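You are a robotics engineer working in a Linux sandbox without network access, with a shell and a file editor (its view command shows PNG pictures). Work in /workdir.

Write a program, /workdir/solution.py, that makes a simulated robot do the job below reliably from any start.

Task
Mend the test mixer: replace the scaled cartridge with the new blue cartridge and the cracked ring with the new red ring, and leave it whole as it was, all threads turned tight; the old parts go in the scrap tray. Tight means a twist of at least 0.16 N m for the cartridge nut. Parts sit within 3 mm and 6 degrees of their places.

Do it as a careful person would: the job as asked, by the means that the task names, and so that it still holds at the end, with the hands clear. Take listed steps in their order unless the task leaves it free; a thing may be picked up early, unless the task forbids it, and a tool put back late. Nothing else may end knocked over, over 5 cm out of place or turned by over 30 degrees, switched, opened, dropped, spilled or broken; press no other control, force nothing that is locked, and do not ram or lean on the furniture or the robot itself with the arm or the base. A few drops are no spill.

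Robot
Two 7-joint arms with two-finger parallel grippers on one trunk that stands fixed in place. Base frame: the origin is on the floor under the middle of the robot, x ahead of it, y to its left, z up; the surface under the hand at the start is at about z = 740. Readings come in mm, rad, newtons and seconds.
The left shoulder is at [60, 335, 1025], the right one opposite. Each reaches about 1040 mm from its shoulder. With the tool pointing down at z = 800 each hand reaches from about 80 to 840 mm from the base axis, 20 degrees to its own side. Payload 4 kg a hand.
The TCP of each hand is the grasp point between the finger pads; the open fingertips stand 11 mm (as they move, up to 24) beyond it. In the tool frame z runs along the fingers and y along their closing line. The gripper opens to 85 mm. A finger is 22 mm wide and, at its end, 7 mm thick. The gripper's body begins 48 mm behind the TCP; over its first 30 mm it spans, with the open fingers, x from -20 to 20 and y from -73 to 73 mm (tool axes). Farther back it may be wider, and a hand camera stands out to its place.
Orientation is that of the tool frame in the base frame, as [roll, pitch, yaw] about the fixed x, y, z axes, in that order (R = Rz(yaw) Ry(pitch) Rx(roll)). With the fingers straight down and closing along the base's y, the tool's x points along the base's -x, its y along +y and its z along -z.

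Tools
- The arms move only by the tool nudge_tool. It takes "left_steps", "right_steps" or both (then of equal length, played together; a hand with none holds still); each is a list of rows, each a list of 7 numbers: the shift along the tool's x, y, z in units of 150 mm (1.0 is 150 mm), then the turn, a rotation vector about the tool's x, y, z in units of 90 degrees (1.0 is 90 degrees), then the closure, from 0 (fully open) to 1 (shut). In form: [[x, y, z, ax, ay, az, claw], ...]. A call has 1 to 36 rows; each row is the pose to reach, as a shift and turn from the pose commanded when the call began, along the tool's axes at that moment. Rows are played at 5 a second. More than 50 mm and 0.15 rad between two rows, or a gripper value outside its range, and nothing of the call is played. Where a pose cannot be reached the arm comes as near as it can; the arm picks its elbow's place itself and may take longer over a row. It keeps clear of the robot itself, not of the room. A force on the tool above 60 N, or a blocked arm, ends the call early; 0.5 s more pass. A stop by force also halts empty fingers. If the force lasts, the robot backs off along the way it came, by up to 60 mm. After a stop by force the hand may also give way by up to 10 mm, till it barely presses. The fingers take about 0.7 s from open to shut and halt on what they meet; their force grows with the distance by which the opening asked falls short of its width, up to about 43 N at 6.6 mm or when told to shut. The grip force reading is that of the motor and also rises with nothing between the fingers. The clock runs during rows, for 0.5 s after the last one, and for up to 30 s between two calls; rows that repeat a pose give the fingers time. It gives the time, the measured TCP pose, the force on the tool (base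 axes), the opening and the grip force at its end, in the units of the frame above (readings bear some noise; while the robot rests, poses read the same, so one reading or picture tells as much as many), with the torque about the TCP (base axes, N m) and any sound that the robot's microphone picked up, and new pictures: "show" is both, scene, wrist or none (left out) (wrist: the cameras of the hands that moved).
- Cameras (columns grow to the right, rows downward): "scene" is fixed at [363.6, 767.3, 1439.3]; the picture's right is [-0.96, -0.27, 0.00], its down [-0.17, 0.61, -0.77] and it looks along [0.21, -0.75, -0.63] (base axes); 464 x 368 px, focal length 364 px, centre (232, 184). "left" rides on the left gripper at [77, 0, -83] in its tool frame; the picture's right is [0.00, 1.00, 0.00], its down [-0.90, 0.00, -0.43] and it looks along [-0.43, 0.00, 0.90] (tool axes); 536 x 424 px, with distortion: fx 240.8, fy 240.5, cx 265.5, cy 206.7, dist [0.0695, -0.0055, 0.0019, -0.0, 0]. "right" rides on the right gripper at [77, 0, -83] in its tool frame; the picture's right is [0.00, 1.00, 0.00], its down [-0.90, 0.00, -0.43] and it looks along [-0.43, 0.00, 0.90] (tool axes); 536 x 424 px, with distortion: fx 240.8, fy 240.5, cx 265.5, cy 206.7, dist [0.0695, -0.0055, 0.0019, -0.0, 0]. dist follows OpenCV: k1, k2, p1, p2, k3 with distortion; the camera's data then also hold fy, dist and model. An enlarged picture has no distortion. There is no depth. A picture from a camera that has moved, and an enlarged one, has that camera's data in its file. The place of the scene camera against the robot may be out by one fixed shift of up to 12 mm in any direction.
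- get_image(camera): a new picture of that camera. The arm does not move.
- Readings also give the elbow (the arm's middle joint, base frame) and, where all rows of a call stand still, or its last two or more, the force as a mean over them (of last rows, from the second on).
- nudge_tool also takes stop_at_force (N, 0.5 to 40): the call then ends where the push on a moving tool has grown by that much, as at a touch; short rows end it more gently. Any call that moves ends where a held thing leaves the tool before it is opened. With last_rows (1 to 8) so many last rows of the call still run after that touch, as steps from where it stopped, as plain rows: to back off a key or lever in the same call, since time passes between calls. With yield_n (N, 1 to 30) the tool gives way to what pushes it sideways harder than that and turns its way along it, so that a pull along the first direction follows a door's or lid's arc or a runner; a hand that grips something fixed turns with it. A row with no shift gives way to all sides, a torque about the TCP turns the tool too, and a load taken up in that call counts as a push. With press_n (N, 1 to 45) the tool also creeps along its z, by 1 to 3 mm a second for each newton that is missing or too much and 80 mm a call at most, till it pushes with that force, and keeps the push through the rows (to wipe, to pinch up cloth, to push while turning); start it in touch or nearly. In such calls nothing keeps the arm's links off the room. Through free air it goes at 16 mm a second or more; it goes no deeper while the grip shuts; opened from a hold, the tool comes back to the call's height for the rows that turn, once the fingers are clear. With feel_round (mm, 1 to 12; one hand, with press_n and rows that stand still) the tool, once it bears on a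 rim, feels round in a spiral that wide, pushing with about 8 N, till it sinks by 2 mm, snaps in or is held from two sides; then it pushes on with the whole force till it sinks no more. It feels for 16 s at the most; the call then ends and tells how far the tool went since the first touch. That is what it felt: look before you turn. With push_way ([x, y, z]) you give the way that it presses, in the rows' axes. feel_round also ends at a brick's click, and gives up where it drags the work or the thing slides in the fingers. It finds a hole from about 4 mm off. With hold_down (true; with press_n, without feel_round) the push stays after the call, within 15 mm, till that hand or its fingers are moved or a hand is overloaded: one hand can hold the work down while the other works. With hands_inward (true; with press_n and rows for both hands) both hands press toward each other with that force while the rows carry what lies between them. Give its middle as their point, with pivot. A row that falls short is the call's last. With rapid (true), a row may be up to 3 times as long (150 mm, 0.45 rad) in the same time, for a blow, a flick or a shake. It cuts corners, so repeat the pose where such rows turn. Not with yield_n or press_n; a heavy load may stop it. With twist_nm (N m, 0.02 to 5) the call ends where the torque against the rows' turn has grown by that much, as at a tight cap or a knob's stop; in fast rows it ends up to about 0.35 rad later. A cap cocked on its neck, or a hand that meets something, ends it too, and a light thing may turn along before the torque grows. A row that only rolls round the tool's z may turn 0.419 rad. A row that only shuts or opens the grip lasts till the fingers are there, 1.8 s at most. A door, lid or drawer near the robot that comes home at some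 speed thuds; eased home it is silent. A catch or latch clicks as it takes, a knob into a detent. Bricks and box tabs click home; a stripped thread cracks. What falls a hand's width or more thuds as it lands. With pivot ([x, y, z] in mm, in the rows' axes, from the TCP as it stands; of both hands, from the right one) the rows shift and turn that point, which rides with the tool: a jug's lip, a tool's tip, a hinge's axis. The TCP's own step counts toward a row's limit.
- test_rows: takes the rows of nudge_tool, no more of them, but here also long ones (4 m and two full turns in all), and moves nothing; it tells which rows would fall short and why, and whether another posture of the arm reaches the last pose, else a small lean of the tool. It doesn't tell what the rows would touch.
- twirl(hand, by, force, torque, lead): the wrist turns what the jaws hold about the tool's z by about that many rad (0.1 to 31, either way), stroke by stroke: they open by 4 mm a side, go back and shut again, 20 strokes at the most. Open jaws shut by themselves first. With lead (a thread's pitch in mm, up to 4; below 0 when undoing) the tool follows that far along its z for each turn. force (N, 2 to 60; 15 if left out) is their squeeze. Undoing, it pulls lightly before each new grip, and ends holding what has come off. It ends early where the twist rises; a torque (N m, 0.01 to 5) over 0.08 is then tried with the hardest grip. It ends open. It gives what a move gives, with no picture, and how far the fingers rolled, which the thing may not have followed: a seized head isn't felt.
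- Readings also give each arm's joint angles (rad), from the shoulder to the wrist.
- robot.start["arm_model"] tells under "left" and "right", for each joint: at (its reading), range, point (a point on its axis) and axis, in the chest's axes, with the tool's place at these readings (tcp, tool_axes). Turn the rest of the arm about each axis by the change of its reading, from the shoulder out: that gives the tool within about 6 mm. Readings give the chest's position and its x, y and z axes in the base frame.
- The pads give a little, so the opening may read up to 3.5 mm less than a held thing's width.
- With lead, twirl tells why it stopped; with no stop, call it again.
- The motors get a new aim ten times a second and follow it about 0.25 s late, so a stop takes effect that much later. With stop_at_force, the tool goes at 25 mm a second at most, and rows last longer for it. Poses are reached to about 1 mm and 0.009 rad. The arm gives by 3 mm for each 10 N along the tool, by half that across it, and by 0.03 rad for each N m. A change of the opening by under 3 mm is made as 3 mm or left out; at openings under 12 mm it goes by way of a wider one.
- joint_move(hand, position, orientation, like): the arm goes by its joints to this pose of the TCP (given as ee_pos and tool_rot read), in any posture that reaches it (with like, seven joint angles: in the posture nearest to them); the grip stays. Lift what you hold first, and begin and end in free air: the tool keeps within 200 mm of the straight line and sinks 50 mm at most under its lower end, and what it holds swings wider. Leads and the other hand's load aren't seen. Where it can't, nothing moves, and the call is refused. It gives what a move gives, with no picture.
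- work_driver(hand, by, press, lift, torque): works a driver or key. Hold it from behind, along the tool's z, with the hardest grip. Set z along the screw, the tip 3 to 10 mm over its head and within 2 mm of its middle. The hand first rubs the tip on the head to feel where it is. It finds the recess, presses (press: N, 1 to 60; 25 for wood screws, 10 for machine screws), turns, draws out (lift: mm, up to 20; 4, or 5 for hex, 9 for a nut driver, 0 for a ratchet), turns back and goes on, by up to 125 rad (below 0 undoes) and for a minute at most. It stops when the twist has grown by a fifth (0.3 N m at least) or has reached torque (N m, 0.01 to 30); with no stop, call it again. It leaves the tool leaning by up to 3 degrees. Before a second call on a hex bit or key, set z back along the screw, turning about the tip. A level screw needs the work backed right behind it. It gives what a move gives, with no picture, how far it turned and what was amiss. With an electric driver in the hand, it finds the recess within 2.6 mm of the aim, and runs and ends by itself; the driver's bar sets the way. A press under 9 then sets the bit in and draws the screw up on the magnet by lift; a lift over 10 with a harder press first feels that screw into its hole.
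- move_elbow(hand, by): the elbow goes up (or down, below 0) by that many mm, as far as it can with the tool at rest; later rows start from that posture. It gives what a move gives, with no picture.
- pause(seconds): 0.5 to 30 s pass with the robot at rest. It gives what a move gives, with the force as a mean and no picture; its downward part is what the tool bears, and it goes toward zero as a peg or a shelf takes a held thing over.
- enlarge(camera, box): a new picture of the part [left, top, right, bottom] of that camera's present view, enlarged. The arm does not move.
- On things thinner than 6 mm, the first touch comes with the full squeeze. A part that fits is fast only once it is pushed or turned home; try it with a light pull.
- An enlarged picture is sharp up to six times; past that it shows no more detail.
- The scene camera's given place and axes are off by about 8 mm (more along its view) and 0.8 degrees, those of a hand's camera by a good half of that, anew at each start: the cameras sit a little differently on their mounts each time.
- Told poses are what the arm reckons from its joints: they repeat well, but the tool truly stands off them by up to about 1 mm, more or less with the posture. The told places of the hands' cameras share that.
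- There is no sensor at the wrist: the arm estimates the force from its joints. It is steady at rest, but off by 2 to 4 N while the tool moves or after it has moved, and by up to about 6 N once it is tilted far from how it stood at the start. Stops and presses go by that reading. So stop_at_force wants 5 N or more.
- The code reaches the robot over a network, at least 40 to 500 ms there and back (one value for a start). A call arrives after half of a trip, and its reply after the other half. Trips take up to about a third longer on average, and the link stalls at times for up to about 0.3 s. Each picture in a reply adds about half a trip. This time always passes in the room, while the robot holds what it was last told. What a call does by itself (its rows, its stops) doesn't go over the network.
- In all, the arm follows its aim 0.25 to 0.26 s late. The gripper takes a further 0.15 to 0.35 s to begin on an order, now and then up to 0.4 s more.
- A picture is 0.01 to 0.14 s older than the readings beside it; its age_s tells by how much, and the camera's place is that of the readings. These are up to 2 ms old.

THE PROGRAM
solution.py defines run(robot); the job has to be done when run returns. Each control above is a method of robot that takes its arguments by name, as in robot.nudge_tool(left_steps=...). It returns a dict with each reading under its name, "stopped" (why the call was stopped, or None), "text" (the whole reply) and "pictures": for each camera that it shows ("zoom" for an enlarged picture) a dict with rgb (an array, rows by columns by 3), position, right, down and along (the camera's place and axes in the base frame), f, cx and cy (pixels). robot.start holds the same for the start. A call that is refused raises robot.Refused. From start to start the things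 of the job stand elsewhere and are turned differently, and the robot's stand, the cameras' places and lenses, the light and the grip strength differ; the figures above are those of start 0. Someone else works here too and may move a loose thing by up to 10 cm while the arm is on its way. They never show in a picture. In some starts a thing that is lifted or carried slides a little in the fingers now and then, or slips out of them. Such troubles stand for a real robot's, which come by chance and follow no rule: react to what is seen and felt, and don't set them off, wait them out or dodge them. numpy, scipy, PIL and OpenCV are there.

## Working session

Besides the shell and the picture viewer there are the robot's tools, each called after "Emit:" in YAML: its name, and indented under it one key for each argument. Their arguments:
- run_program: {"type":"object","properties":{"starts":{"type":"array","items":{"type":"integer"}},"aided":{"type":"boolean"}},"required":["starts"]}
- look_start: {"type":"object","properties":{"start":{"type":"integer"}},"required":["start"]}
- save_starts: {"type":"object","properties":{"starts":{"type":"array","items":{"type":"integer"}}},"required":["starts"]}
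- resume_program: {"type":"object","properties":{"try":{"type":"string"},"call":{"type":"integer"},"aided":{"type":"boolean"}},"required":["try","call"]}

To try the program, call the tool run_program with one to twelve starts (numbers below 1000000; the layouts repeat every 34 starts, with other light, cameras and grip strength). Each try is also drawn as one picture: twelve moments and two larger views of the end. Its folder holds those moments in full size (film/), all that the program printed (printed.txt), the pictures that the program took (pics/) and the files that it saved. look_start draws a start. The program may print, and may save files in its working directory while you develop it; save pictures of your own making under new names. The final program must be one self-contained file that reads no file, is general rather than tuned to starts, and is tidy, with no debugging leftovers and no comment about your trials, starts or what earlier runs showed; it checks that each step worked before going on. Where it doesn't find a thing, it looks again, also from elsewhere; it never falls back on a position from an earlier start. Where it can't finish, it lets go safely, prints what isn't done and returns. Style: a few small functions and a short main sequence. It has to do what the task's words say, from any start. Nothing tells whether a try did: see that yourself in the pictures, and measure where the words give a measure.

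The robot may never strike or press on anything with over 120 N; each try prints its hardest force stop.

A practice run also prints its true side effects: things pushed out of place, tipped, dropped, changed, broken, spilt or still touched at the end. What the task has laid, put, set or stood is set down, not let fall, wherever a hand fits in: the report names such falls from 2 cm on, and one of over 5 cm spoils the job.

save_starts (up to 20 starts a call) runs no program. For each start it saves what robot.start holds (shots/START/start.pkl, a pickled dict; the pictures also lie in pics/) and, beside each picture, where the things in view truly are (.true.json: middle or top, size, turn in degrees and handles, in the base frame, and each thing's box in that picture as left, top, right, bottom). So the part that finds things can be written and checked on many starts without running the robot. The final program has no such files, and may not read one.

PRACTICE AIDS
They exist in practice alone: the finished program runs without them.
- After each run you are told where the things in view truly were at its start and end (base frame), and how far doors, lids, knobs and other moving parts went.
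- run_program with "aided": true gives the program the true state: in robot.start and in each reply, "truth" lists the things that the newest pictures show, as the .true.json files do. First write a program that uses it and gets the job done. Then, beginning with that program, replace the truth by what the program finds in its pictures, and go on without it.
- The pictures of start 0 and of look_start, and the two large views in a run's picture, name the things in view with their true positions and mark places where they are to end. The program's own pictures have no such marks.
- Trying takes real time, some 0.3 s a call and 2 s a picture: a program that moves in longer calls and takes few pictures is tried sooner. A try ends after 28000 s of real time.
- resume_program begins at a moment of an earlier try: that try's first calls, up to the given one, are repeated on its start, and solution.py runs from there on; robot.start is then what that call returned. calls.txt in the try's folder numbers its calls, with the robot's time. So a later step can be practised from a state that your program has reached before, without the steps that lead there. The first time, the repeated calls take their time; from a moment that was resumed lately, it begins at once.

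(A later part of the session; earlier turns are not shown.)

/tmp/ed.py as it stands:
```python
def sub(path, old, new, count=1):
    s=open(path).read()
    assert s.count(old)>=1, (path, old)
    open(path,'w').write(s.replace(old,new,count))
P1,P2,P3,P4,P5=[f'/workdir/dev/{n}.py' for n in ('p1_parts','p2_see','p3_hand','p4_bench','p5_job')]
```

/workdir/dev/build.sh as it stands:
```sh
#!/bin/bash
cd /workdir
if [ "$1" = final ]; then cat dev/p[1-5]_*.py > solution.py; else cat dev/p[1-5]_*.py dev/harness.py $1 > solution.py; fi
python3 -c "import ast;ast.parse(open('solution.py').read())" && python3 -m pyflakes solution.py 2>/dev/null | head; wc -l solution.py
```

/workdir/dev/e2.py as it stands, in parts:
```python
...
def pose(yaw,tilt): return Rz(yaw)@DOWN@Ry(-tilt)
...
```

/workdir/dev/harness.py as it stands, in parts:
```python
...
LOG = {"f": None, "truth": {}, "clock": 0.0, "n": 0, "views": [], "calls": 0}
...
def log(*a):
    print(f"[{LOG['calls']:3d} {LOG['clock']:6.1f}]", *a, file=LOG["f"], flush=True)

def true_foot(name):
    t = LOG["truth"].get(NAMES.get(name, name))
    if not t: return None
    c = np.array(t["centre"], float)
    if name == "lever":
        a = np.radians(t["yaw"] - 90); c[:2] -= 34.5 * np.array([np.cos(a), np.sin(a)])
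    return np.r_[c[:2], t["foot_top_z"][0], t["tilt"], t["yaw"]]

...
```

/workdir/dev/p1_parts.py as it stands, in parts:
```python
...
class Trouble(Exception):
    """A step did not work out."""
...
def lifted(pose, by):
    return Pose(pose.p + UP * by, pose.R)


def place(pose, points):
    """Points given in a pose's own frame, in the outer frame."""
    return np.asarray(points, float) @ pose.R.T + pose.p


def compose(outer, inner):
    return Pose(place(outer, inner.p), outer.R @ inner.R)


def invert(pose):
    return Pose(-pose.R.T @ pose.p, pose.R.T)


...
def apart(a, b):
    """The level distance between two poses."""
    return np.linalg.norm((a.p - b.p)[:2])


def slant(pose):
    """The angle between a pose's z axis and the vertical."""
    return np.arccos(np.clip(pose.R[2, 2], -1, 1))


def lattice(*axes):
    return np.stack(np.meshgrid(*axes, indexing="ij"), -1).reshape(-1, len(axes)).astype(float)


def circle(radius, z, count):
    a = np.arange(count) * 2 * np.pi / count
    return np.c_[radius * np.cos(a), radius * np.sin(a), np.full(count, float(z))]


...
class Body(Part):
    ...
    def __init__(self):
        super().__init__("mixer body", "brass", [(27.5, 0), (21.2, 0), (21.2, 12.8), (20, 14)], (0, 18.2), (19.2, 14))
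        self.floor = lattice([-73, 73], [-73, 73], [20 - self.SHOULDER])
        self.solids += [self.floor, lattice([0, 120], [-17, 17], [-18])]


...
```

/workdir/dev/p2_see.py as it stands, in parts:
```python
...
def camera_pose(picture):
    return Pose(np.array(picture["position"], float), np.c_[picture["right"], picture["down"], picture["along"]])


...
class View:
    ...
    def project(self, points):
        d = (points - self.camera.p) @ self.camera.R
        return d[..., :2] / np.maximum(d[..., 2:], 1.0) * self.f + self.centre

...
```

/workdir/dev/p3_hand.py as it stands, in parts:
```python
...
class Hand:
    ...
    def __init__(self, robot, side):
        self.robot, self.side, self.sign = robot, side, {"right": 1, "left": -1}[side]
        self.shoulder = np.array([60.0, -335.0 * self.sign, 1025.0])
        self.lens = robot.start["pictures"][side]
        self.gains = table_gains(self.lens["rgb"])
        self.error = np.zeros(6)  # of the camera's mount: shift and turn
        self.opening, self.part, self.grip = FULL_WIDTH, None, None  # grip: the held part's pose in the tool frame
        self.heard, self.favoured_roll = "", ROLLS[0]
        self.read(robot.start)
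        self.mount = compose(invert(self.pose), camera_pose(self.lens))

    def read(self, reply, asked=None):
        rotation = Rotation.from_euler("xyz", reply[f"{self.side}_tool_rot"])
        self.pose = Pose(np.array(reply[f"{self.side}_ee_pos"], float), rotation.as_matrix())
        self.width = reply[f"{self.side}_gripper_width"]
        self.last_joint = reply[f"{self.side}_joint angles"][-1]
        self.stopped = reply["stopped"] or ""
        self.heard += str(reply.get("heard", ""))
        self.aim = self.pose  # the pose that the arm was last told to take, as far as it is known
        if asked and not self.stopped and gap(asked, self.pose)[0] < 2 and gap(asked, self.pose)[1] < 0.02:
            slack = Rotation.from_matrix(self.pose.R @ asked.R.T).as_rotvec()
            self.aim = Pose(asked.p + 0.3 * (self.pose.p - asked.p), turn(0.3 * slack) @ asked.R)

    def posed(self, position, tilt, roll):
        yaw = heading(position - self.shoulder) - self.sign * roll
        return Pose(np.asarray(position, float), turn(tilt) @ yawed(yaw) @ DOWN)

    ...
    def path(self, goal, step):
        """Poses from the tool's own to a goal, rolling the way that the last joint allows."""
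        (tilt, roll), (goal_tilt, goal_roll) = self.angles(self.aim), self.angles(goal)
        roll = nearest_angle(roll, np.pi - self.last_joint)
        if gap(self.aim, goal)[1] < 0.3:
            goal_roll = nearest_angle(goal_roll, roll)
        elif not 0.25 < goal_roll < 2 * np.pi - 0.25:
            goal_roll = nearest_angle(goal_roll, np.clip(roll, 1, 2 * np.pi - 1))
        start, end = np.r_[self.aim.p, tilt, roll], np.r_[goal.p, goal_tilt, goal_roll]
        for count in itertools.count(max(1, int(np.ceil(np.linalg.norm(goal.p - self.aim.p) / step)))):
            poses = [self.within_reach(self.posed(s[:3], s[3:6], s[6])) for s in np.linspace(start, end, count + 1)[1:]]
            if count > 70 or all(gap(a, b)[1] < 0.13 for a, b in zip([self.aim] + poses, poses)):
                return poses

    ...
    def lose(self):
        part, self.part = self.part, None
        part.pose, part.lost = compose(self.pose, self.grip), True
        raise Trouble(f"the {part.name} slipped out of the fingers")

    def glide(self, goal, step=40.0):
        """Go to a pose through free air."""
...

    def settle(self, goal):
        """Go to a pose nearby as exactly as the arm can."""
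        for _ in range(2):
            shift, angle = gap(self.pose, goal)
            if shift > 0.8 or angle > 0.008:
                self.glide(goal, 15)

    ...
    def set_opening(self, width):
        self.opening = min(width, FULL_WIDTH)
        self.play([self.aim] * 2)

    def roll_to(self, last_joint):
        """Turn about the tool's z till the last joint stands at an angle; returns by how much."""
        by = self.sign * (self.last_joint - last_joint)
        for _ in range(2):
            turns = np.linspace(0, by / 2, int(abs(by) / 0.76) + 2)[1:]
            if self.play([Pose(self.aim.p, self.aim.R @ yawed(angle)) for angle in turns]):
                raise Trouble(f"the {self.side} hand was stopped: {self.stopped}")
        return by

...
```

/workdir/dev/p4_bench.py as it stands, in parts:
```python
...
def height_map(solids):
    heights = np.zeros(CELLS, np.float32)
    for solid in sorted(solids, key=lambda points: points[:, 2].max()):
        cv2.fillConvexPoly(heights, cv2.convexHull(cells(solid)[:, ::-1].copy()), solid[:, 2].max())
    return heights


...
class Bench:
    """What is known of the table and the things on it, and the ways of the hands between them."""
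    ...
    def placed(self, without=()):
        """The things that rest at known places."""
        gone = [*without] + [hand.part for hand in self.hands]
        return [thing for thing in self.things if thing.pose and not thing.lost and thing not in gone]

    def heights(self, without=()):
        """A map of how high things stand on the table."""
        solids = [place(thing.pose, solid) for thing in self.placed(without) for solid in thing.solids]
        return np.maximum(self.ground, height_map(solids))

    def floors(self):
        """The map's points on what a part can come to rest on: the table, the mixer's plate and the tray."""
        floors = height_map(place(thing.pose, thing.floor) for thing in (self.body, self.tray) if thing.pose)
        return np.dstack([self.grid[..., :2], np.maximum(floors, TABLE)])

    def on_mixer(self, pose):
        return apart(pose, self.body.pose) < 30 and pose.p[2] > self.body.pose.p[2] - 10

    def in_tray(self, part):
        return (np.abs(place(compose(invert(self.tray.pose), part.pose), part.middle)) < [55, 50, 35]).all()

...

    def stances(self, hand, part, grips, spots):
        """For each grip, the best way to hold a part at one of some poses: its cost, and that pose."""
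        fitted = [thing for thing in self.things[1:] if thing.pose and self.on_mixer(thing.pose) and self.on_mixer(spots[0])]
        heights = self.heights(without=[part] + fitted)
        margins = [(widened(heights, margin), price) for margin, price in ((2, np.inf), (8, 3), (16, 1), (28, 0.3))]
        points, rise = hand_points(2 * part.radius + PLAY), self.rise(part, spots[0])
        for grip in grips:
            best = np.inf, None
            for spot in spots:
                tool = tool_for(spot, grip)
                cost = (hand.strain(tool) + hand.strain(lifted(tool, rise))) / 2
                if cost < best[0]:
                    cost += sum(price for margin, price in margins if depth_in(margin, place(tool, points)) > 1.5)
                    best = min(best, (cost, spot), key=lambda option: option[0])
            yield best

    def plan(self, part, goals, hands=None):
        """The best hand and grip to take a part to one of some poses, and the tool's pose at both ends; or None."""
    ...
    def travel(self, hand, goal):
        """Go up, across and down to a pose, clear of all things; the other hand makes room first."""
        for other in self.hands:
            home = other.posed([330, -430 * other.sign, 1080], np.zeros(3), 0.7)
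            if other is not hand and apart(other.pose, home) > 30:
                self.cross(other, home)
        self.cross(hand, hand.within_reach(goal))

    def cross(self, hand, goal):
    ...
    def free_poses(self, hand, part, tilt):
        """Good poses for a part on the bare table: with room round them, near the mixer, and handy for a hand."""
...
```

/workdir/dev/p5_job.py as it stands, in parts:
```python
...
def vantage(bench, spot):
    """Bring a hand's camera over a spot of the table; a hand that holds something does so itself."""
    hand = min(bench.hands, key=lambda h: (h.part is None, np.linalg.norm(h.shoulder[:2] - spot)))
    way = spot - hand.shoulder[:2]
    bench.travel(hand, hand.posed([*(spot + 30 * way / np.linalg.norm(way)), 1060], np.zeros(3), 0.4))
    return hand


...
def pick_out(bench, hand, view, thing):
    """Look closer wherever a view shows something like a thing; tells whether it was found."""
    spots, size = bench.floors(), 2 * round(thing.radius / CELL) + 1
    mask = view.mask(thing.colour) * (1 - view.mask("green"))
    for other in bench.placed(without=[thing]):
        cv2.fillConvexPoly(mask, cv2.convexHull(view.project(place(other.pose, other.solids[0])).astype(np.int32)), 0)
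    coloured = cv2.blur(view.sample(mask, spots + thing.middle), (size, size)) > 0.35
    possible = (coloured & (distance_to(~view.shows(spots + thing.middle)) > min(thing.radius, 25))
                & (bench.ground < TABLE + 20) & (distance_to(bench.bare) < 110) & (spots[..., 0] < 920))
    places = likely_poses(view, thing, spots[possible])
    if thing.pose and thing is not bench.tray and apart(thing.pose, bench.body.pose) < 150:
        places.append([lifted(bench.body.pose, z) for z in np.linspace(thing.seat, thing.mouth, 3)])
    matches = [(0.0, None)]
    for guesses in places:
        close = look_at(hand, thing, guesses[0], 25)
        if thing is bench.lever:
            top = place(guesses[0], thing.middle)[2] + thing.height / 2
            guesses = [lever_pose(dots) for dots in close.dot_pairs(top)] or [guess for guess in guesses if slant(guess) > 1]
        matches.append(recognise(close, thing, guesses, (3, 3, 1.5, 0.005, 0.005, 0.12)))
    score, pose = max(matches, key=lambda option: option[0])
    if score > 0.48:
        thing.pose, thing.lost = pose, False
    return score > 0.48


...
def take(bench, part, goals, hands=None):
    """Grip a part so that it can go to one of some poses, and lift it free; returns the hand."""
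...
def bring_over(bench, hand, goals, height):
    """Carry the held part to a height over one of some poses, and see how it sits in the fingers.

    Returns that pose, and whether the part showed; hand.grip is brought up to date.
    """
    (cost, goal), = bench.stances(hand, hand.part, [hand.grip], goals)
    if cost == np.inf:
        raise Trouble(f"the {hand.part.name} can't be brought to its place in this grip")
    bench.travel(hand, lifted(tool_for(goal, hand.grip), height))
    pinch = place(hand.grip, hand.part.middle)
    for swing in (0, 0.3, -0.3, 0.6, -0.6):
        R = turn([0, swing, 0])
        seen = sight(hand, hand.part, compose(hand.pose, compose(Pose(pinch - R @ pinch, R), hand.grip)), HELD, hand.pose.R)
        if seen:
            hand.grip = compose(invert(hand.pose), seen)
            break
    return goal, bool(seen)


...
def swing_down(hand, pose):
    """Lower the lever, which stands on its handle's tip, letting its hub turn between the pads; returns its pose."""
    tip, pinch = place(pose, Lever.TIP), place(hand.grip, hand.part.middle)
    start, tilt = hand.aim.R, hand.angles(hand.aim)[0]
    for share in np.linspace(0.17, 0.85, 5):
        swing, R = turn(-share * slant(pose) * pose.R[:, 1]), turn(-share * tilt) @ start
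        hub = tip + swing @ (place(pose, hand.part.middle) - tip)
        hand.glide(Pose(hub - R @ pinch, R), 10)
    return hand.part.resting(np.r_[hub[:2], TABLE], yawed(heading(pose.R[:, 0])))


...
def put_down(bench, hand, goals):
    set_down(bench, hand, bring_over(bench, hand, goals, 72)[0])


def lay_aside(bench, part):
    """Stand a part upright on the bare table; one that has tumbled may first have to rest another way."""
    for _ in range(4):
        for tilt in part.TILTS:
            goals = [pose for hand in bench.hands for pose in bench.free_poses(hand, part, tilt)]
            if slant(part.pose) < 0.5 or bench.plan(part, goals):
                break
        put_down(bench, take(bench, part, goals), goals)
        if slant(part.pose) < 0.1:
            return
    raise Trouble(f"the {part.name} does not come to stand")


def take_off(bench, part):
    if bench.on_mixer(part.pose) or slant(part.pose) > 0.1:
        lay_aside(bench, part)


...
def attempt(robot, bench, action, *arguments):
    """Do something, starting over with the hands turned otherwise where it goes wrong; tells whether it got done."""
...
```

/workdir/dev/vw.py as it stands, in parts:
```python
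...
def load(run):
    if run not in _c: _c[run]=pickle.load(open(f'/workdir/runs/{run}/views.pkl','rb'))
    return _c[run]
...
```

```bash
cd /workdir && grep "nudge" runs/019_start17/log.txt | sed -n '62,130p' | sed 's/F \[[^]]*\] Tz [-0-9.]* //; s/{.*} //' | cut -c1-130; python3 - <<'E'
import pickle,glob
f=sorted(glob.glob('shots/*/start.pkl'))[0]; s=pickle.load(open(f,'rb'))
for side in ('left','right'):
    m=s['arm_model'][side]; print(side, [j['range'] for j in (m['joints'] if 'joints' in m else m)])
E
```

```text
[102  229.4]     nudge l 2  p [ 582.3 -156.3  808.9] w 55.1 j [ 1.   1.   0.2  1.8 -0.5 -0.5  0.3] 
[103  233.9]     nudge l 17 p [ 583.3 -156.5  769.5] w 55.1 j [ 1.   1.1  0.2  1.8 -0.5 -0.6  0.3] 
[104  235.9]     nudge l 2  p [ 582.9 -156.3  769. ] w 34.9 j [ 1.   1.1  0.2  1.8 -0.5 -0.6  0.3] 
[105  238.1]     nudge l 6  p [ 582.6 -156.   808.7] w 34.9 j [ 1.   1.   0.2  1.8 -0.5 -0.6  0.3] 
[106  239.8]     nudge l 3  p [ 582.7 -156.   884.3] w 34.9 j [ 1.1  0.8  0.3  1.8 -0.5 -0.4  0.4] 
[107  245.1]     nudge l 21  p [431.  119.6 883.8] w 34.9 j [1.5 0.5 0.9 2.3 0.6 0.1 1.7] 
[108  246.7]     nudge l 3  p [430.3 119.7 843. ] w 34.9 j [ 1.5  0.6  0.9  2.3  0.6 -0.1  1.7] 
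[110  254.9]     nudge l 31 p [429.7 118.6 770.9] w 34.9 j [ 1.5  0.9  0.9  2.4  0.4 -0.3  1.7] STOP stopped in row 30 (left hand)
[111  256.8]     nudge l 2  p [429.7 118.6 770.9] w 49.7 j [ 1.5  0.9  0.9  2.4  0.4 -0.3  1.7] 
[112  259.2]     nudge l 7  p [429.4 119.1 849.1] w 49.7 j [ 1.5  0.6  0.9  2.3  0.5 -0.   1.7] 
[114  262.4]     nudge l 4  p [429.8 119.9 954.7] w 76.3 j [1.6 0.3 0.9 2.2 0.6 0.4 1.8] 
[115  265.4]     nudge l 7  p [630.2  -0.  953.9] w 76.3 j [ 0.6  1.   0.4  0.6 -0.3  1.6  2.5] 
[116  266.8]     nudge l 2  p [629.9   0.2 949.5] w 76.3 j [ 0.6  1.   0.4  0.6 -0.3  1.6  2.5] 
[118  269.5]     nudge l 3  p [630.3   0.7 930.4] w 76.3 j [ 0.6  1.   0.3  0.7 -0.3  1.5  2.5] 
[119  273.9]     nudge l 16 p [630.7   0.7 891.1] w 76.3 j [ 0.6  1.   0.3  0.8 -0.3  1.4  2.5] 
[120  276.4]     nudge l 2  p [630.8   0.7 891. ] w 55.1 j [ 0.6  1.   0.3  0.8 -0.3  1.4  2.5] 
[121  279.6]     nudge l 11  p [630.2   0.9 965.3] w 55.1 j [ 0.6  1.   0.4  0.6 -0.3  1.6  2.5] 
[122  281.1]     nudge l 2  p [630.3   0.9 975.7] w 55.1 j [ 0.6  1.   0.4  0.6 -0.3  1.6  2.5] 
[123  283.6]     nudge l 8  p [357.4  -2.2 976.3] w 55.1 j [ 0.6  0.9  0.1  1.  -0.4  1.9  2.6] 
[124  285.2]     nudge l 3  p [357.4  -2.1 900.3] w 55.1 j [ 0.6  0.9  0.   1.1 -0.4  1.8  2.7] 
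[125  287.2]     nudge l 2  p [357.4  -2.2 900.5] w 85.3 j [ 0.6  0.9  0.   1.1 -0.4  1.8  2.7] 
[127  293.2]     nudge l 14  p [ 329.7  430.2 1079.6] w 85.3 j [ 0.2 -0.1  0.5  1.8  0.   1.4  2.4] 
[128  297.6]     nudge r 16  p [ 349.3   21.9 1059.7] w 85.3 j [ 0.2  0.6 -1.2  1.3  0.6  1.6  2.2] 
[133  310.3]     nudge r 10  p [ 486.  -137.3  842. ] w 76.3 j [ 0.3  0.8 -0.7  2.3  1.9  1.2  0.4] 
[134  311.7]     nudge r 2  p [ 486.  -137.6  832.1] w 76.3 j [ 0.3  0.8 -0.7  2.3  1.9  1.2  0.4] 
[136  314.7]     nudge r 2  p [ 485.9 -137.2  841.7] w 76.3 j [ 0.3  0.8 -0.7  2.3  1.9  1.2  0.4] 
[137  316.2]     nudge r 2  p [ 497.7 -134.4  841.8] w 76.3 j [ 0.3  0.8 -0.7  2.3  1.9  1.1  0.5] 
[138  317.6]     nudge r 2  p [ 496.4 -134.5  836.6] w 76.3 j [ 0.3  0.8 -0.7  2.3  1.9  1.1  0.5] 
[140  320.4]     nudge r 3  p [ 496.2 -133.8  817. ] w 76.3 j [ 0.3  0.8 -0.7  2.3  2.   1.2  0.4] 
[141  321.8]     nudge r 2  p [ 496.4 -133.8  817.3] w 76.3 j [ 0.3  0.8 -0.7  2.3  2.   1.2  0.4] 
[142  326.1]     nudge r 16 p [ 497.2 -134.2  778.4] w 76.3 j [ 0.4  1.  -0.6  2.3  2.1  1.2  0.3] 
[143  328.7]     nudge r 2  p [ 497.1 -134.2  778.5] w 54.7 j [ 0.4  1.  -0.6  2.3  2.1  1.2  0.3] 
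[144  331.0]     nudge r 6  p [ 496.9 -133.9  818.3] w 54.7 j [ 0.3  0.8 -0.7  2.3  2.   1.2  0.4] 
[145  332.6]     nudge r 3  p [ 496.6 -134.7  866.1] w 54.7 j [ 0.3  0.7 -0.7  2.3  1.8  1.1  0.6] 
[146  337.3]     nudge r 18  p [377.7  11.  866.8] w 54.7 j [-0.4  1.1 -1.4  2.3  2.   0.5 -1. ] 
[147  338.7]     nudge r 2  p [377.4  11.3 846.4] w 54.7 j [-0.3  1.2 -1.3  2.3  2.1  0.6 -1.1] 
[149  347.3]     nudge r 30 p [377.3  11.7 769.7] w 54.7 j [-0.3  1.5 -1.3  2.3  2.5  0.8 -1.1] STOP stopped in row 30 (right hand
[150  349.1]     nudge r 2  p [377.3  11.7 769.7] w 69.5 j [-0.3  1.5 -1.3  2.3  2.5  0.8 -1.1] 
[151  351.1]     nudge r 5  p [377.4  11.7 828.2] w 69.5 j [-0.4  1.3 -1.4  2.4  2.3  0.7 -1.1] Traceback (most recent call last):
  File "<stdin>", line 4, in <module>
TypeError: string indices must be integers, not 'str'
```

```bash
cd /workdir && python3 - <<'E'
exec(open('/tmp/ed.py').read())
# body solids
sub(P1,'''        self.floor = lattice([-73, 73], [-73, 73], [20 - self.SHOULDER])
        self.solids += [self.floor, lattice([0, 120], [-17, 17], [-18])]
''','''        self.floor = lattice([-73, 73], [-73, 73], [20 - self.SHOULDER])
        self.solids += [np.vstack([circle(27.5, z, 16) for z in (self.floor[0, 2], 0)]), lattice([0, 120], [-17, 17], [-36, -18])]
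''')
sub(P4,'''    def heights(self, without=()):
        """A map of how high things stand on the table."""
        solids = [place(thing.pose, solid) for thing in self.placed(without) for solid in thing.solids]
        return np.maximum(self.ground, height_map(solids))
''','''    def solids(self, without=()):
        return [place(thing.pose, solid) for thing in self.placed(without) for solid in thing.solids]

    def heights(self, without=()):
        """A map of how high things stand on the table."""
        return np.maximum(self.ground, height_map([place(self.body.pose, self.body.floor)] + self.solids(without))
                          if self.body.pose else 0)
''')
sub(P4,'''        return np.maximum(self.ground, height_map([place(self.body.pose, self.body.floor)] + self.solids(without))
                          if self.body.pose else 0)
''','''        return np.max([self.ground, self.floors()[..., 2], height_map(self.solids(without))], 0).astype(np.float32)
''')
sub(P5,'''    for other in bench.placed(without=[thing]):
        cv2.fillConvexPoly(mask, cv2.convexHull(view.project(place(other.pose, other.solids[0])).astype(np.int32)), 0)
''','''    for solid in bench.solids(without=[thing]):
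        cv2.fillConvexPoly(mask, cv2.convexHull(view.project(solid).astype(np.int32)), 0)
''')
# slack
sub(P4,'def stances(self, hand, part, grips, spots):','def stances(self, hand, part, grips, spots, slack=1.5):')
sub(P4,'place(tool, points)) > 1.5)','place(tool, points)) > slack)')
sub(P5,'bench.stances(hand, hand.part, [hand.grip], goals)','bench.stances(hand, hand.part, [hand.grip], goals, slack=6)')
sub(P5,'np.linspace(0.17, 0.85, 5)','np.linspace(0.18, 0.72, 4)')
sub(P5,'1060], np.zeros(3), 0.4))\n    return hand','1060], np.zeros(3), hand.favoured_roll - 0.3))\n    return hand')
# posture guard
sub(P3,'''        self.last_joint = reply[f"{self.side}_joint angles"][-1]
''','''        self.joints = reply[f"{self.side}_joint angles"]
''')
sub(P3,'np.pi - self.last_joint','np.pi - self.joints[6]')
sub(P3,'by = self.sign * (self.last_joint - last_joint)','by = self.sign * (self.joints[6] - last_joint)')
sub(P3,'''        self.mount = compose(invert(self.pose), camera_pose(self.lens))
''','''        self.mount = compose(invert(self.pose), camera_pose(self.lens))
        self.home, self.posture = self.posed([330, -430 * self.sign, 1080], np.zeros(3), 0.7), list(self.joints)
''')
sub(P3,'''    def settle(self, goal):''','''    def unwind(self):
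        """Go home in the arm's first posture, which a wrist that has flipped over does not find by itself."""
        self.glide(lifted(self.aim, max(0, self.home.p[2] - self.pose.p[2])))
        orientation = Rotation.from_matrix(self.home.R).as_euler("xyz").tolist()
        self.read(self.robot.joint_move(hand=self.side, position=self.home.p.tolist(), orientation=orientation, like=self.posture))

    def settle(self, goal):''')
sub(P4,'''            home = other.posed([330, -430 * other.sign, 1080], np.zeros(3), 0.7)
            if other is not hand and apart(other.pose, home) > 30:
                self.cross(other, home)
''','''            if abs(other.joints[4]) > 2 and not other.part:
                other.unwind()
            if other is not hand and apart(other.pose, other.home) > 30:
                self.cross(other, other.home)
''')
s=open(P5).read(); i=s.index('def lay_aside'); j=s.index('def take_off')
open(P5,'w').write(s[:i]+'''def move_to_table(bench, part):
    """Set a part on the bare table, as near to upright as one grip can bring it; tells whether a hand got at it."""
    for tilt in part.TILTS if slant(part.pose) > 0.5 else [0.0]:
        goals = [pose for hand in bench.hands for pose in bench.free_poses(hand, part, tilt)]
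        if bench.plan(part, goals):
            put_down(bench, take(bench, part, goals), goals)
            return True
    return False


def lay_aside(bench, part):
    """Stand a part upright on the bare table; a loose one that is in the hands' way goes first."""
    for _ in range(4):
        near = [other for other in bench.placed(without=[part, bench.body, bench.tray])
                if apart(other.pose, part.pose) < 120 and not bench.on_mixer(other.pose) and not bench.in_tray(other)]
        if move_to_table(bench, part):
            if slant(part.pose) < 0.1:
                return
        elif not any(move_to_table(bench, other) for other in near):
            break
    part.lost = True
    raise Trouble(f"the {part.name} can't be stood on the table")


'''+s[j:])
E
cat > dev/x3.py <<'E'


def toss(bench, part, rng):
    """let the part go as a slip would: shortly after it is lifted clear"""
    goals = [pose for hand in bench.hands for pose in bench.free_poses(hand, part, 0)]
    on = bench.on_mixer(part.pose)
    hand = take(bench, part, goals)
    b = bench.body.pose.p
    if on:
        (cost, goal), = bench.stances(hand, part, [hand.grip], goals)
        way = (goal.p - b) * [1, 1, 0]; way /= np.linalg.norm(way)
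        hand.glide(lifted(hand.aim, 8))
    else:
        way = (b - part.pose.p) * [1, 1, 0]; way /= np.linalg.norm(way)
        hand.glide(lifted(hand.aim, 110))
    n = int(rng.integers(0, 3))
    rows = [[*(hand.aim.R.T @ (way * 30 * (k + 1)) / 150).tolist(), 0, 0, 0, 1.0 if k < n else 0.0] for k in range(n + 4)]
    if not on: rows = rows[:3] + [rows[2][:6] + [0.0]] * 3
    hand.opening = 85
    hand.read(hand.robot.nudge_tool(**{hand.side + "_steps": rows}))
    hand.set_opening(85) if not hand.part else None
    log("TOSSED", part.name)
    try: hand.lose()
    except Trouble: pass
    hand.robot.pause(seconds=1)

def _run(robot):
    bench = Bench(robot)
    seed = int(abs(robot.start["left_ee_pos"][0]) * 10); rng = np.random.default_rng(seed)
    attempt(robot, bench, survey)
    def trial(part):
        try:
            toss(bench, part, rng)
        except Trouble:
            pass
        t0 = LOG["clock"]
        ok = attempt(robot, bench, start_step, take_off, part)
        t = true_foot(part.name)
        print(part.name, "OK" if ok else "FAILED", "%.0fs" % (LOG["clock"] - t0), t, "err %.1f" % np.linalg.norm(t[:3] - part.pose.p))
        return ok
    if not trial(bench.lever): return
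    trial(bench.new_cartridge)
    if not trial(bench.shroud): return
    if not trial(bench.old_ring): return
    log("UNWIND TEST"); bench.hands[0].unwind()
E
dev/build.sh dev/x3.py
```

```text
1342 solution.py
```

Emit:
run_program:
  starts: [1,2,3,6,7,10,19,22,23,24,25,26]
  aided: true

```text
start 1: the program ran to its end; ended at 455 s after 208 calls; force stops 0; side effects: hk stop worn was dropped, not set down; picture: runs/020_start1/film.png
truly, at the start (base frame, mm): blue cartridge middle [458.0, -221.0, 774.0], turned -62.0 degrees; red ring middle [630.0, -144.0, 745.0], turned -26.0 degrees; tap shroud middle [630.0, 0.0, 878.0], turned -90.0 degrees; mixer lever middle [595.0, 0.0, 916.0], turned -90.0 degrees; scrap tray top [748.0, 245.0, 744.0], turned -55.0 degrees
truly, at the end (base frame, mm): blue cartridge middle [440.0, 119.0, 774.0], turned 159.0 degrees; red ring middle [630.0, -144.0, 745.0], turned -26.0 degrees; cartridge nut middle [630.0, 0.0, 872.0], turned -90.0 degrees; tap shroud middle [561.0, -261.0, 766.0], turned -142.0 degrees; mixer lever middle [533.0, -420.0, 752.0], turned -22.0 degrees; cracked ring middle [486.0, 38.0, 745.0], turned -108.0 degrees; scrap tray top [748.0, 245.0, 744.0], turned -55.0 degrees; scrap tray middle [748.0, 245.0, 757.0], turned -55.0 degrees
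lever OK 60s [ 545.92 -388.01  740.      0.    -22.  ] err 0.5
Trouble: the blue cartridge can't be brought to its place in this grip.
Trouble: something is in the way under the blue cartridge.
Trouble: the blue cartridge is not where it was set.
blue cartridge OK 146s [440. 119. 740.   0. 159.] err 1.8
shroud OK 87s [ 561. -261.  740.    0. -142.] err 1.4
cracked ring OK 2s [ 486.   38.  740.  180. -108.] err 1.7

start 2: the program ran to its end; ended at 398 s after 178 calls; force stops 0; side effects: hk scrap tipped; hk shroud is still touched; hk scrap is still touched; picture: runs/020_start2/film.png
truly, at the start (base frame, mm): blue cartridge middle [726.0, -97.0, 774.0], turned 26.0 degrees; red ring middle [674.0, -188.0, 745.0], turned -100.0 degrees; tap shroud middle [680.0, 50.0, 878.0], turned -90.0 degrees; mixer lever middle [645.0, 50.0, 916.0], turned -90.0 degrees; scrap tray top [679.0, 293.0, 744.0], turned -107.0 degrees
truly, at the end (base frame, mm): blue cartridge middle [359.0, 160.0, 774.0], turned -11.0 degrees; red ring middle [674.0, -188.0, 745.0], turned -100.0 degrees; cartridge nut middle [680.0, 50.0, 872.0], turned -90.0 degrees; tap shroud middle [459.0, 54.0, 862.0], turned -112.0 degrees; mixer lever middle [435.0, -180.0, 752.0], turned 10.0 degrees; scaled cartridge middle [680.0, 50.0, 886.0], turned -90.0 degrees; cracked ring middle [680.0, 50.0, 895.0], turned -90.0 degrees; scrap tray top [511.0, -23.0, 908.0], turned 103.0 degrees; scrap tray middle [497.0, -25.0, 908.0], turned 103.0 degrees
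lever OK 85s [ 429.01 -146.02  740.      0.     10.  ] err 0.2
blue cartridge OK 94s [359. 160. 740.   0. -11.] err 1.0
Trouble: the left arm fell short.
Trouble: the left arm fell short.
Trouble: the left arm fell short.
Trouble: the left arm fell short.
shroud FAILED 54s [ 459.   54.  831.    9. -112.] err 314.2

start 3: the program ran to its end; ended at 491 s after 209 calls; force stops 0; side effects: hk stop worn was dropped, not set down; picture: runs/020_start3/film.png
truly, at the start (base frame, mm): blue cartridge middle [718.0, -371.0, 774.0], turned 1.0 degrees; red ring middle [611.0, -307.0, 745.0], turned 176.0 degrees; tap shroud middle [630.0, -150.0, 878.0], turned -90.0 degrees; mixer lever middle [595.0, -150.0, 916.0], turned -90.0 degrees; scrap tray top [633.0, 127.0, 744.0], turned -82.0 degrees
truly, at the end (base frame, mm): blue cartridge middle [719.0, -268.0, 774.0], turned -49.0 degrees; red ring middle [380.0, -139.0, 745.0], turned -152.0 degrees; cartridge nut middle [630.0, -150.0, 872.0], turned -90.0 degrees; mixer lever middle [401.0, 13.0, 752.0], turned -177.0 degrees; scaled cartridge middle [630.0, -150.0, 886.0], turned -90.0 degrees; cracked ring middle [572.0, -387.0, 745.0], turned -103.0 degrees; scrap tray top [633.0, 127.0, 744.0], turned -82.0 degrees
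lever OK 58s [ 402.81  -21.45  740.      0.   -177.  ] err 1.0
blue cartridge OK 2s [ 719. -268.  740.    0.  -49.] err 1.5
Trouble: no hand can take the shroud where it has to go.
Trouble: the shroud can't be stood on the table.
shroud OK 232s [579. 339. 740.   0.  88.] err 1.1
cracked ring OK 5s [ 572. -387.  740.    0. -103.] err 2.3

start 6: the program ran to its end; ended at 404 s after 168 calls; force stops 0; side effects: hk stop worn was dropped, not set down; picture: runs/020_start6/film.png
truly, at the start (base frame, mm): blue cartridge middle [637.0, -263.0, 774.0], turned 27.0 degrees; red ring middle [456.0, -241.0, 745.0], turned 30.0 degrees; tap shroud middle [630.0, -50.0, 878.0], turned -90.0 degrees; mixer lever middle [596.0, -50.0, 916.0], turned -90.0 degrees; scrap tray top [495.0, 234.0, 744.0], turned -117.0 degrees; scrap tray middle [495.0, 234.0, 757.0], turned -117.0 degrees
truly, at the end (base frame, mm): blue cartridge middle [641.0, 381.0, 774.0], turned -123.0 degrees; red ring middle [456.0, -241.0, 745.0], turned 30.0 degrees; cartridge nut middle [630.0, -50.0, 872.0], turned -90.0 degrees; tap shroud middle [577.0, -166.0, 766.0], turned -95.0 degrees; mixer lever middle [387.0, -27.0, 752.0], turned 163.0 degrees; scaled cartridge middle [630.0, -50.0, 886.0], turned -90.0 degrees; cracked ring middle [617.0, -107.0, 765.0], turned 27.0 degrees; scrap tray top [495.0, 234.0, 744.0], turned -117.0 degrees; scrap tray middle [495.0, 234.0, 757.0], turned -117.0 degrees
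Trouble: the lever slipped out of the fingers.
lever OK 152s [376.91 -59.99 740.     0.   163.  ] err 1.7
blue cartridge OK 56s [ 641.  381.  740.    0. -123.] err 2.0
shroud OK 2s [ 577. -166.  740.    0.  -95.] err 2.0
cracked ring OK 2s [ 617. -107.  760.    0.   27.] err 3.0

start 7: the program ran to its end; ended at 201 s after 116 calls; force stops 0; side effects: hk shroud on the floor; picture: runs/020_start7/film.png
truly, at the start (base frame, mm): blue cartridge middle [726.0, -270.0, 774.0], turned -54.0 degrees; red ring middle [636.0, -331.0, 745.0], turned -145.0 degrees; tap shroud middle [630.0, -100.0, 878.0], turned -90.0 degrees; mixer lever middle [595.0, -100.0, 916.0], turned -90.0 degrees; scrap tray top [718.0, 269.0, 744.0], turned -71.0 degrees
truly, at the end (base frame, mm): blue cartridge middle [689.0, -212.0, 774.0], turned -57.0 degrees; red ring middle [636.0, -331.0, 745.0], turned -145.0 degrees; cartridge nut middle [630.0, -100.0, 872.0], turned -90.0 degrees; mixer lever middle [542.0, -140.0, 758.0], turned 72.0 degrees; scaled cartridge middle [630.0, -100.0, 886.0], turned -90.0 degrees; cracked ring middle [630.0, -100.0, 895.0], turned -90.0 degrees; scrap tray top [718.0, 269.0, 744.0], turned -71.0 degrees; leaflet middle [983.0, -298.0, 873.0], turned -92.0 degrees
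lever OK 1s [ 509.19 -129.34  739.      6.     72.  ] err 1.6
blue cartridge OK 2s [ 689. -212.  740.    0.  -57.] err 2.5
Trouble: no hand can take the shroud where it has to go.
Trouble: the shroud can't be stood on the table.
Trouble: the shroud can't be stood on the table.
Trouble: the shroud can't be stood on the table.
shroud FAILED 48s [ -15. -635.   -8.   90. -100.] err 1331.4

start 10: the program ran to its end; ended at 303 s after 160 calls; force stops 0; side effects: hk shroud on the floor; picture: runs/020_start10/film.png
truly, at the start (base frame, mm): blue cartridge middle [625.0, -237.0, 774.0], turned -91.0 degrees; red ring middle [484.0, -379.0, 745.0], turned -154.0 degrees; tap shroud middle [630.0, -50.0, 878.0], turned -90.0 degrees; mixer lever middle [595.0, -50.0, 916.0], turned -90.0 degrees; scrap tray top [491.0, 276.0, 744.0], turned -73.0 degrees; scrap tray middle [491.0, 276.0, 757.0], turned -73.0 degrees
truly, at the end (base frame, mm): blue cartridge middle [638.0, -208.0, 774.0], turned -31.0 degrees; red ring middle [484.0, -379.0, 745.0], turned -154.0 degrees; cartridge nut middle [630.0, -50.0, 872.0], turned -90.0 degrees; tap shroud middle [427.0, -894.0, 28.0], turned 124.0 degrees; mixer lever middle [372.0, 19.0, 752.0], turned 38.0 degrees; scaled cartridge middle [630.0, -50.0, 886.0], turned -90.0 degrees; cracked ring middle [630.0, -50.0, 895.0], turned -90.0 degrees; scrap tray top [491.0, 276.0, 744.0], turned -73.0 degrees; leaflet middle [950.0, -376.0, 873.0], turned -87.0 degrees; scrap tray middle [491.0, 276.0, 757.0], turned -73.0 degrees
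lever OK 57s [350.76  46.19 740.     0.    38.  ] err 0.7
blue cartridge OK 2s [ 638. -208.  740.    0.  -31.] err 3.0
Trouble: no hand can take the shroud where it has to go.
Trouble: the shroud can't be stood on the table.
Trouble: the shroud can't be stood on the table.
Trouble: the fingers do not get round the shroud.
shroud FAILED 99s [ 427. -894.   -6.   90.  124.] err 1159.7

start 19: the program ran to its end; ended at 682 s after 408 calls; force stops 0; side effects: hk stop worn was dropped, not set down; picture: runs/020_start19/film.png
truly, at the start (base frame, mm): blue cartridge middle [551.0, -28.0, 774.0], turned 103.0 degrees; red ring middle [662.0, -405.0, 745.0], turned 161.0 degrees; tap shroud middle [680.0, -50.0, 878.0], turned -90.0 degrees; mixer lever middle [645.0, -50.0, 916.0], turned -90.0 degrees; scrap tray top [537.0, 197.0, 744.0], turned -115.0 degrees; scrap tray middle [537.0, 197.0, 757.0], turned -115.0 degrees
truly, at the end (base frame, mm): blue cartridge middle [-37.0, 229.0, 63.0], turned 159.0 degrees; red ring middle [662.0, -405.0, 745.0], turned 161.0 degrees; cartridge nut middle [680.0, -50.0, 872.0], turned -90.0 degrees; tap shroud middle [540.0, -240.0, 766.0], turned -150.0 degrees; mixer lever middle [424.0, -146.0, 752.0], turned 165.0 degrees; scrap tray top [537.0, 197.0, 744.0], turned -115.0 degrees; scrap tray middle [537.0, 197.0, 757.0], turned -115.0 degrees
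lever OK 57s [ 415.07 -179.32  740.      0.    165.  ] err 1.3
Trouble: the blue cartridge is not to be seen.
Trouble: the blue cartridge is not to be seen.
Trouble: the blue cartridge is not to be seen.
Trouble: the blue cartridge is not to be seen.
blue cartridge FAILED 235s [-37. 229.  43.  90. 159.] err 1117.2
shroud OK 38s [ 540. -240.  740.    0. -150.] err 0.5
Trouble: the cracked ring is not to be seen.
Trouble: the cracked ring is not to be seen.
Trouble: the cracked ring is not to be seen.
Trouble: the cracked ring is not to be seen.
cracked ring FAILED 197s [623. -43. 829. 174. -49.] err 137.8

start 22: the program ran to its end; ended at 632 s after 342 calls; force stops 0; side effects: hk stop worn was dropped, not set down; picture: runs/020_start22/film.png
truly, at the start (base frame, mm): blue cartridge middle [603.0, -348.0, 774.0], turned -63.0 degrees; red ring middle [700.0, -326.0, 745.0], turned 175.0 degrees; tap shroud middle [680.0, -100.0, 878.0], turned -90.0 degrees; mixer lever middle [645.0, -100.0, 916.0], turned -90.0 degrees; scrap tray top [590.0, 233.0, 744.0], turned -54.0 degrees; scrap tray middle [590.0, 233.0, 757.0], turned -54.0 degrees
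truly, at the end (base frame, mm): blue cartridge middle [459.0, 60.0, 774.0], turned -118.0 degrees; red ring middle [761.0, -319.0, 745.0], turned 175.0 degrees; cartridge nut middle [680.0, -100.0, 872.0], turned -90.0 degrees; tap shroud middle [379.0, -20.0, 766.0], turned -177.0 degrees; mixer lever middle [587.0, -311.0, 752.0], turned -60.0 degrees; scaled cartridge middle [680.0, -100.0, 886.0], turned -90.0 degrees; cracked ring middle [650.0, -107.0, 845.0], turned -78.0 degrees; scrap tray top [590.0, 233.0, 744.0], turned -54.0 degrees; scrap tray middle [590.0, 233.0, 757.0], turned -54.0 degrees
Trouble: the lever slipped out of the fingers.
lever OK 31s [ 616.88 -294.75  740.      0.    -60.  ] err 1.0
Trouble: the blue cartridge slipped out of the fingers.
blue cartridge OK 124s [ 459.   60.  740.    0. -118.] err 0.9
Trouble: no hand can take the shroud where it has to go.
shroud OK 122s [ 379.  -20.  740.    0. -177.] err 0.8
Trouble: the cracked ring is not to be seen.
Trouble: the cracked ring is not to be seen.
Trouble: the cracked ring is not to be seen.
Trouble: the cracked ring is not to be seen.
cracked ring FAILED 175s [ 650. -107.  826.   84.  -78.] err 138.9

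start 23: the program ran to its end; ended at 483 s after 199 calls; force stops 0; side effects: hk stop worn was dropped, not set down; picture: runs/020_start23/film.png
truly, at the start (base frame, mm): blue cartridge middle [673.0, -333.0, 774.0], turned -119.0 degrees; red ring middle [554.0, -184.0, 745.0], turned -5.0 degrees; tap shroud middle [680.0, -100.0, 878.0], turned -90.0 degrees; mixer lever middle [646.0, -100.0, 916.0], turned -90.0 degrees; scrap tray top [587.0, 150.0, 744.0], turned -87.0 degrees
truly, at the end (base frame, mm): blue cartridge middle [420.0, -141.0, 774.0], turned 172.0 degrees; red ring middle [461.0, -320.0, 745.0], turned 27.0 degrees; cartridge nut middle [680.0, -100.0, 872.0], turned -90.0 degrees; tap shroud middle [401.0, 60.0, 766.0], turned -27.0 degrees; mixer lever middle [704.0, -280.0, 752.0], turned -2.0 degrees; scaled cartridge middle [680.0, -100.0, 886.0], turned -90.0 degrees; cracked ring middle [619.0, -201.0, 745.0], turned -90.0 degrees; scrap tray top [587.0, 150.0, 744.0], turned -87.0 degrees
lever OK 2s [ 705.2  -245.52  740.      0.     -2.  ] err 5.3
blue cartridge OK 46s [ 420. -141.  740.    0.  172.] err 0.9
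Trouble: no hand can take the shroud where it has to go.
Trouble: the shroud can't be stood on the table.
shroud OK 227s [401.  60. 740.   0. -27.] err 1.0
cracked ring OK 5s [ 619. -201.  740.    0.  -90.] err 2.1

start 24: the program ran to its end; ended at 291 s after 147 calls; force stops 0; side effects: hk shroud is still touched; picture: runs/020_start24/film.png
truly, at the start (base frame, mm): blue cartridge middle [687.0, -232.0, 774.0], turned -118.0 degrees; red ring middle [600.0, -238.0, 745.0], turned 52.0 degrees; tap shroud middle [680.0, -100.0, 878.0], turned -90.0 degrees; mixer lever middle [646.0, -100.0, 916.0], turned -90.0 degrees; scrap tray top [613.0, 229.0, 744.0], turned -121.0 degrees; scrap tray middle [613.0, 229.0, 757.0], turned -121.0 degrees
truly, at the end (base frame, mm): blue cartridge middle [462.0, -19.0, 774.0], turned 5.0 degrees; red ring middle [600.0, -238.0, 745.0], turned 52.0 degrees; cartridge nut middle [680.0, -100.0, 872.0], turned -90.0 degrees; tap shroud middle [459.0, -179.0, 772.0], turned -135.0 degrees; mixer lever middle [524.0, -305.0, 752.0], turned -85.0 degrees; cracked ring middle [680.0, -100.0, 895.0], turned -90.0 degrees; scrap tray top [613.0, 229.0, 744.0], turned -121.0 degrees; scrap tray middle [613.0, 229.0, 757.0], turned -121.0 degrees
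lever OK 2s [ 558.37 -301.99  740.      0.    -85.  ] err 4.1
blue cartridge OK 46s [462. -19. 740.   0.   5.] err 0.8
Trouble: the shroud can't be brought to its place in this grip.
Trouble: something is in the way under the shroud.
Trouble: something is in the way under the shroud.
Trouble: something is in the way under the shroud.
shroud FAILED 97s [ 459. -179.  729.   79. -135.] err 144.2

start 25: the program ran to its end; ended at 746 s after 308 calls; force stops 0; side effects: none; picture: runs/020_start25/film.png
truly, at the start (base frame, mm): blue cartridge middle [529.0, -201.0, 774.0], turned -117.0 degrees; red ring middle [617.0, -329.0, 745.0], turned -27.0 degrees; tap shroud middle [630.0, 0.0, 878.0], turned -90.0 degrees; mixer lever middle [595.0, 0.0, 916.0], turned -90.0 degrees; scrap tray top [560.0, 323.0, 744.0], turned -125.0 degrees; scrap tray middle [560.0, 323.0, 757.0], turned -125.0 degrees
truly, at the end (base frame, mm): blue cartridge middle [529.0, -201.0, 774.0], turned -117.0 degrees; red ring middle [617.0, -329.0, 745.0], turned -27.0 degrees; tap shroud middle [630.0, 0.0, 878.0], turned -90.0 degrees; mixer lever middle [683.0, -260.0, 760.0], turned -85.0 degrees; scaled cartridge middle [630.0, 0.0, 886.0], turned -90.0 degrees; scrap tray top [560.0, 323.0, 744.0], turned -125.0 degrees; scrap tray middle [560.0, 323.0, 757.0], turned -125.0 degrees
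Trouble: the lever is not to be seen.
Trouble: the lever is not to be seen.
Trouble: the lever is not to be seen.
Trouble: the lever can't be stood on the table.
lever FAILED 651s [ 717.37 -256.99  725.     89.    -85.  ] err 1068.9

start 26: the program ran to its end; ended at 407 s after 166 calls; force stops 0; side effects: hk stop worn was dropped, not set down; picture: runs/020_start26/film.png
truly, at the start (base frame, mm): blue cartridge middle [588.0, -178.0, 774.0], turned 39.0 degrees; red ring middle [619.0, -311.0, 745.0], turned 76.0 degrees; tap shroud middle [630.0, -50.0, 878.0], turned -90.0 degrees; mixer lever middle [596.0, -50.0, 916.0], turned -90.0 degrees; scrap tray top [647.0, 335.0, 744.0], turned -59.0 degrees
truly, at the end (base frame, mm): blue cartridge middle [529.0, -130.0, 774.0], turned 90.0 degrees; red ring middle [619.0, -311.0, 745.0], turned 76.0 degrees; tap shroud middle [460.0, -300.0, 766.0], turned 12.0 degrees; mixer lever middle [414.0, 61.0, 752.0], turned -178.0 degrees; cracked ring middle [344.0, -89.0, 745.0], turned -88.0 degrees; scrap tray top [647.0, 335.0, 744.0], turned -59.0 degrees
Trouble: no hand can take the lever where it has to go.
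Trouble: the lever slipped out of the fingers.
lever OK 132s [ 415.2    26.52  740.      0.   -178.  ] err 1.8
blue cartridge OK 7s [ 529. -130.  740.    0.   90.] err 2.0
shroud OK 52s [ 460. -300.  740.    0.   12.] err 0.7
cracked ring OK 2s [344. -89. 740. 180. -88.] err 2.0
```

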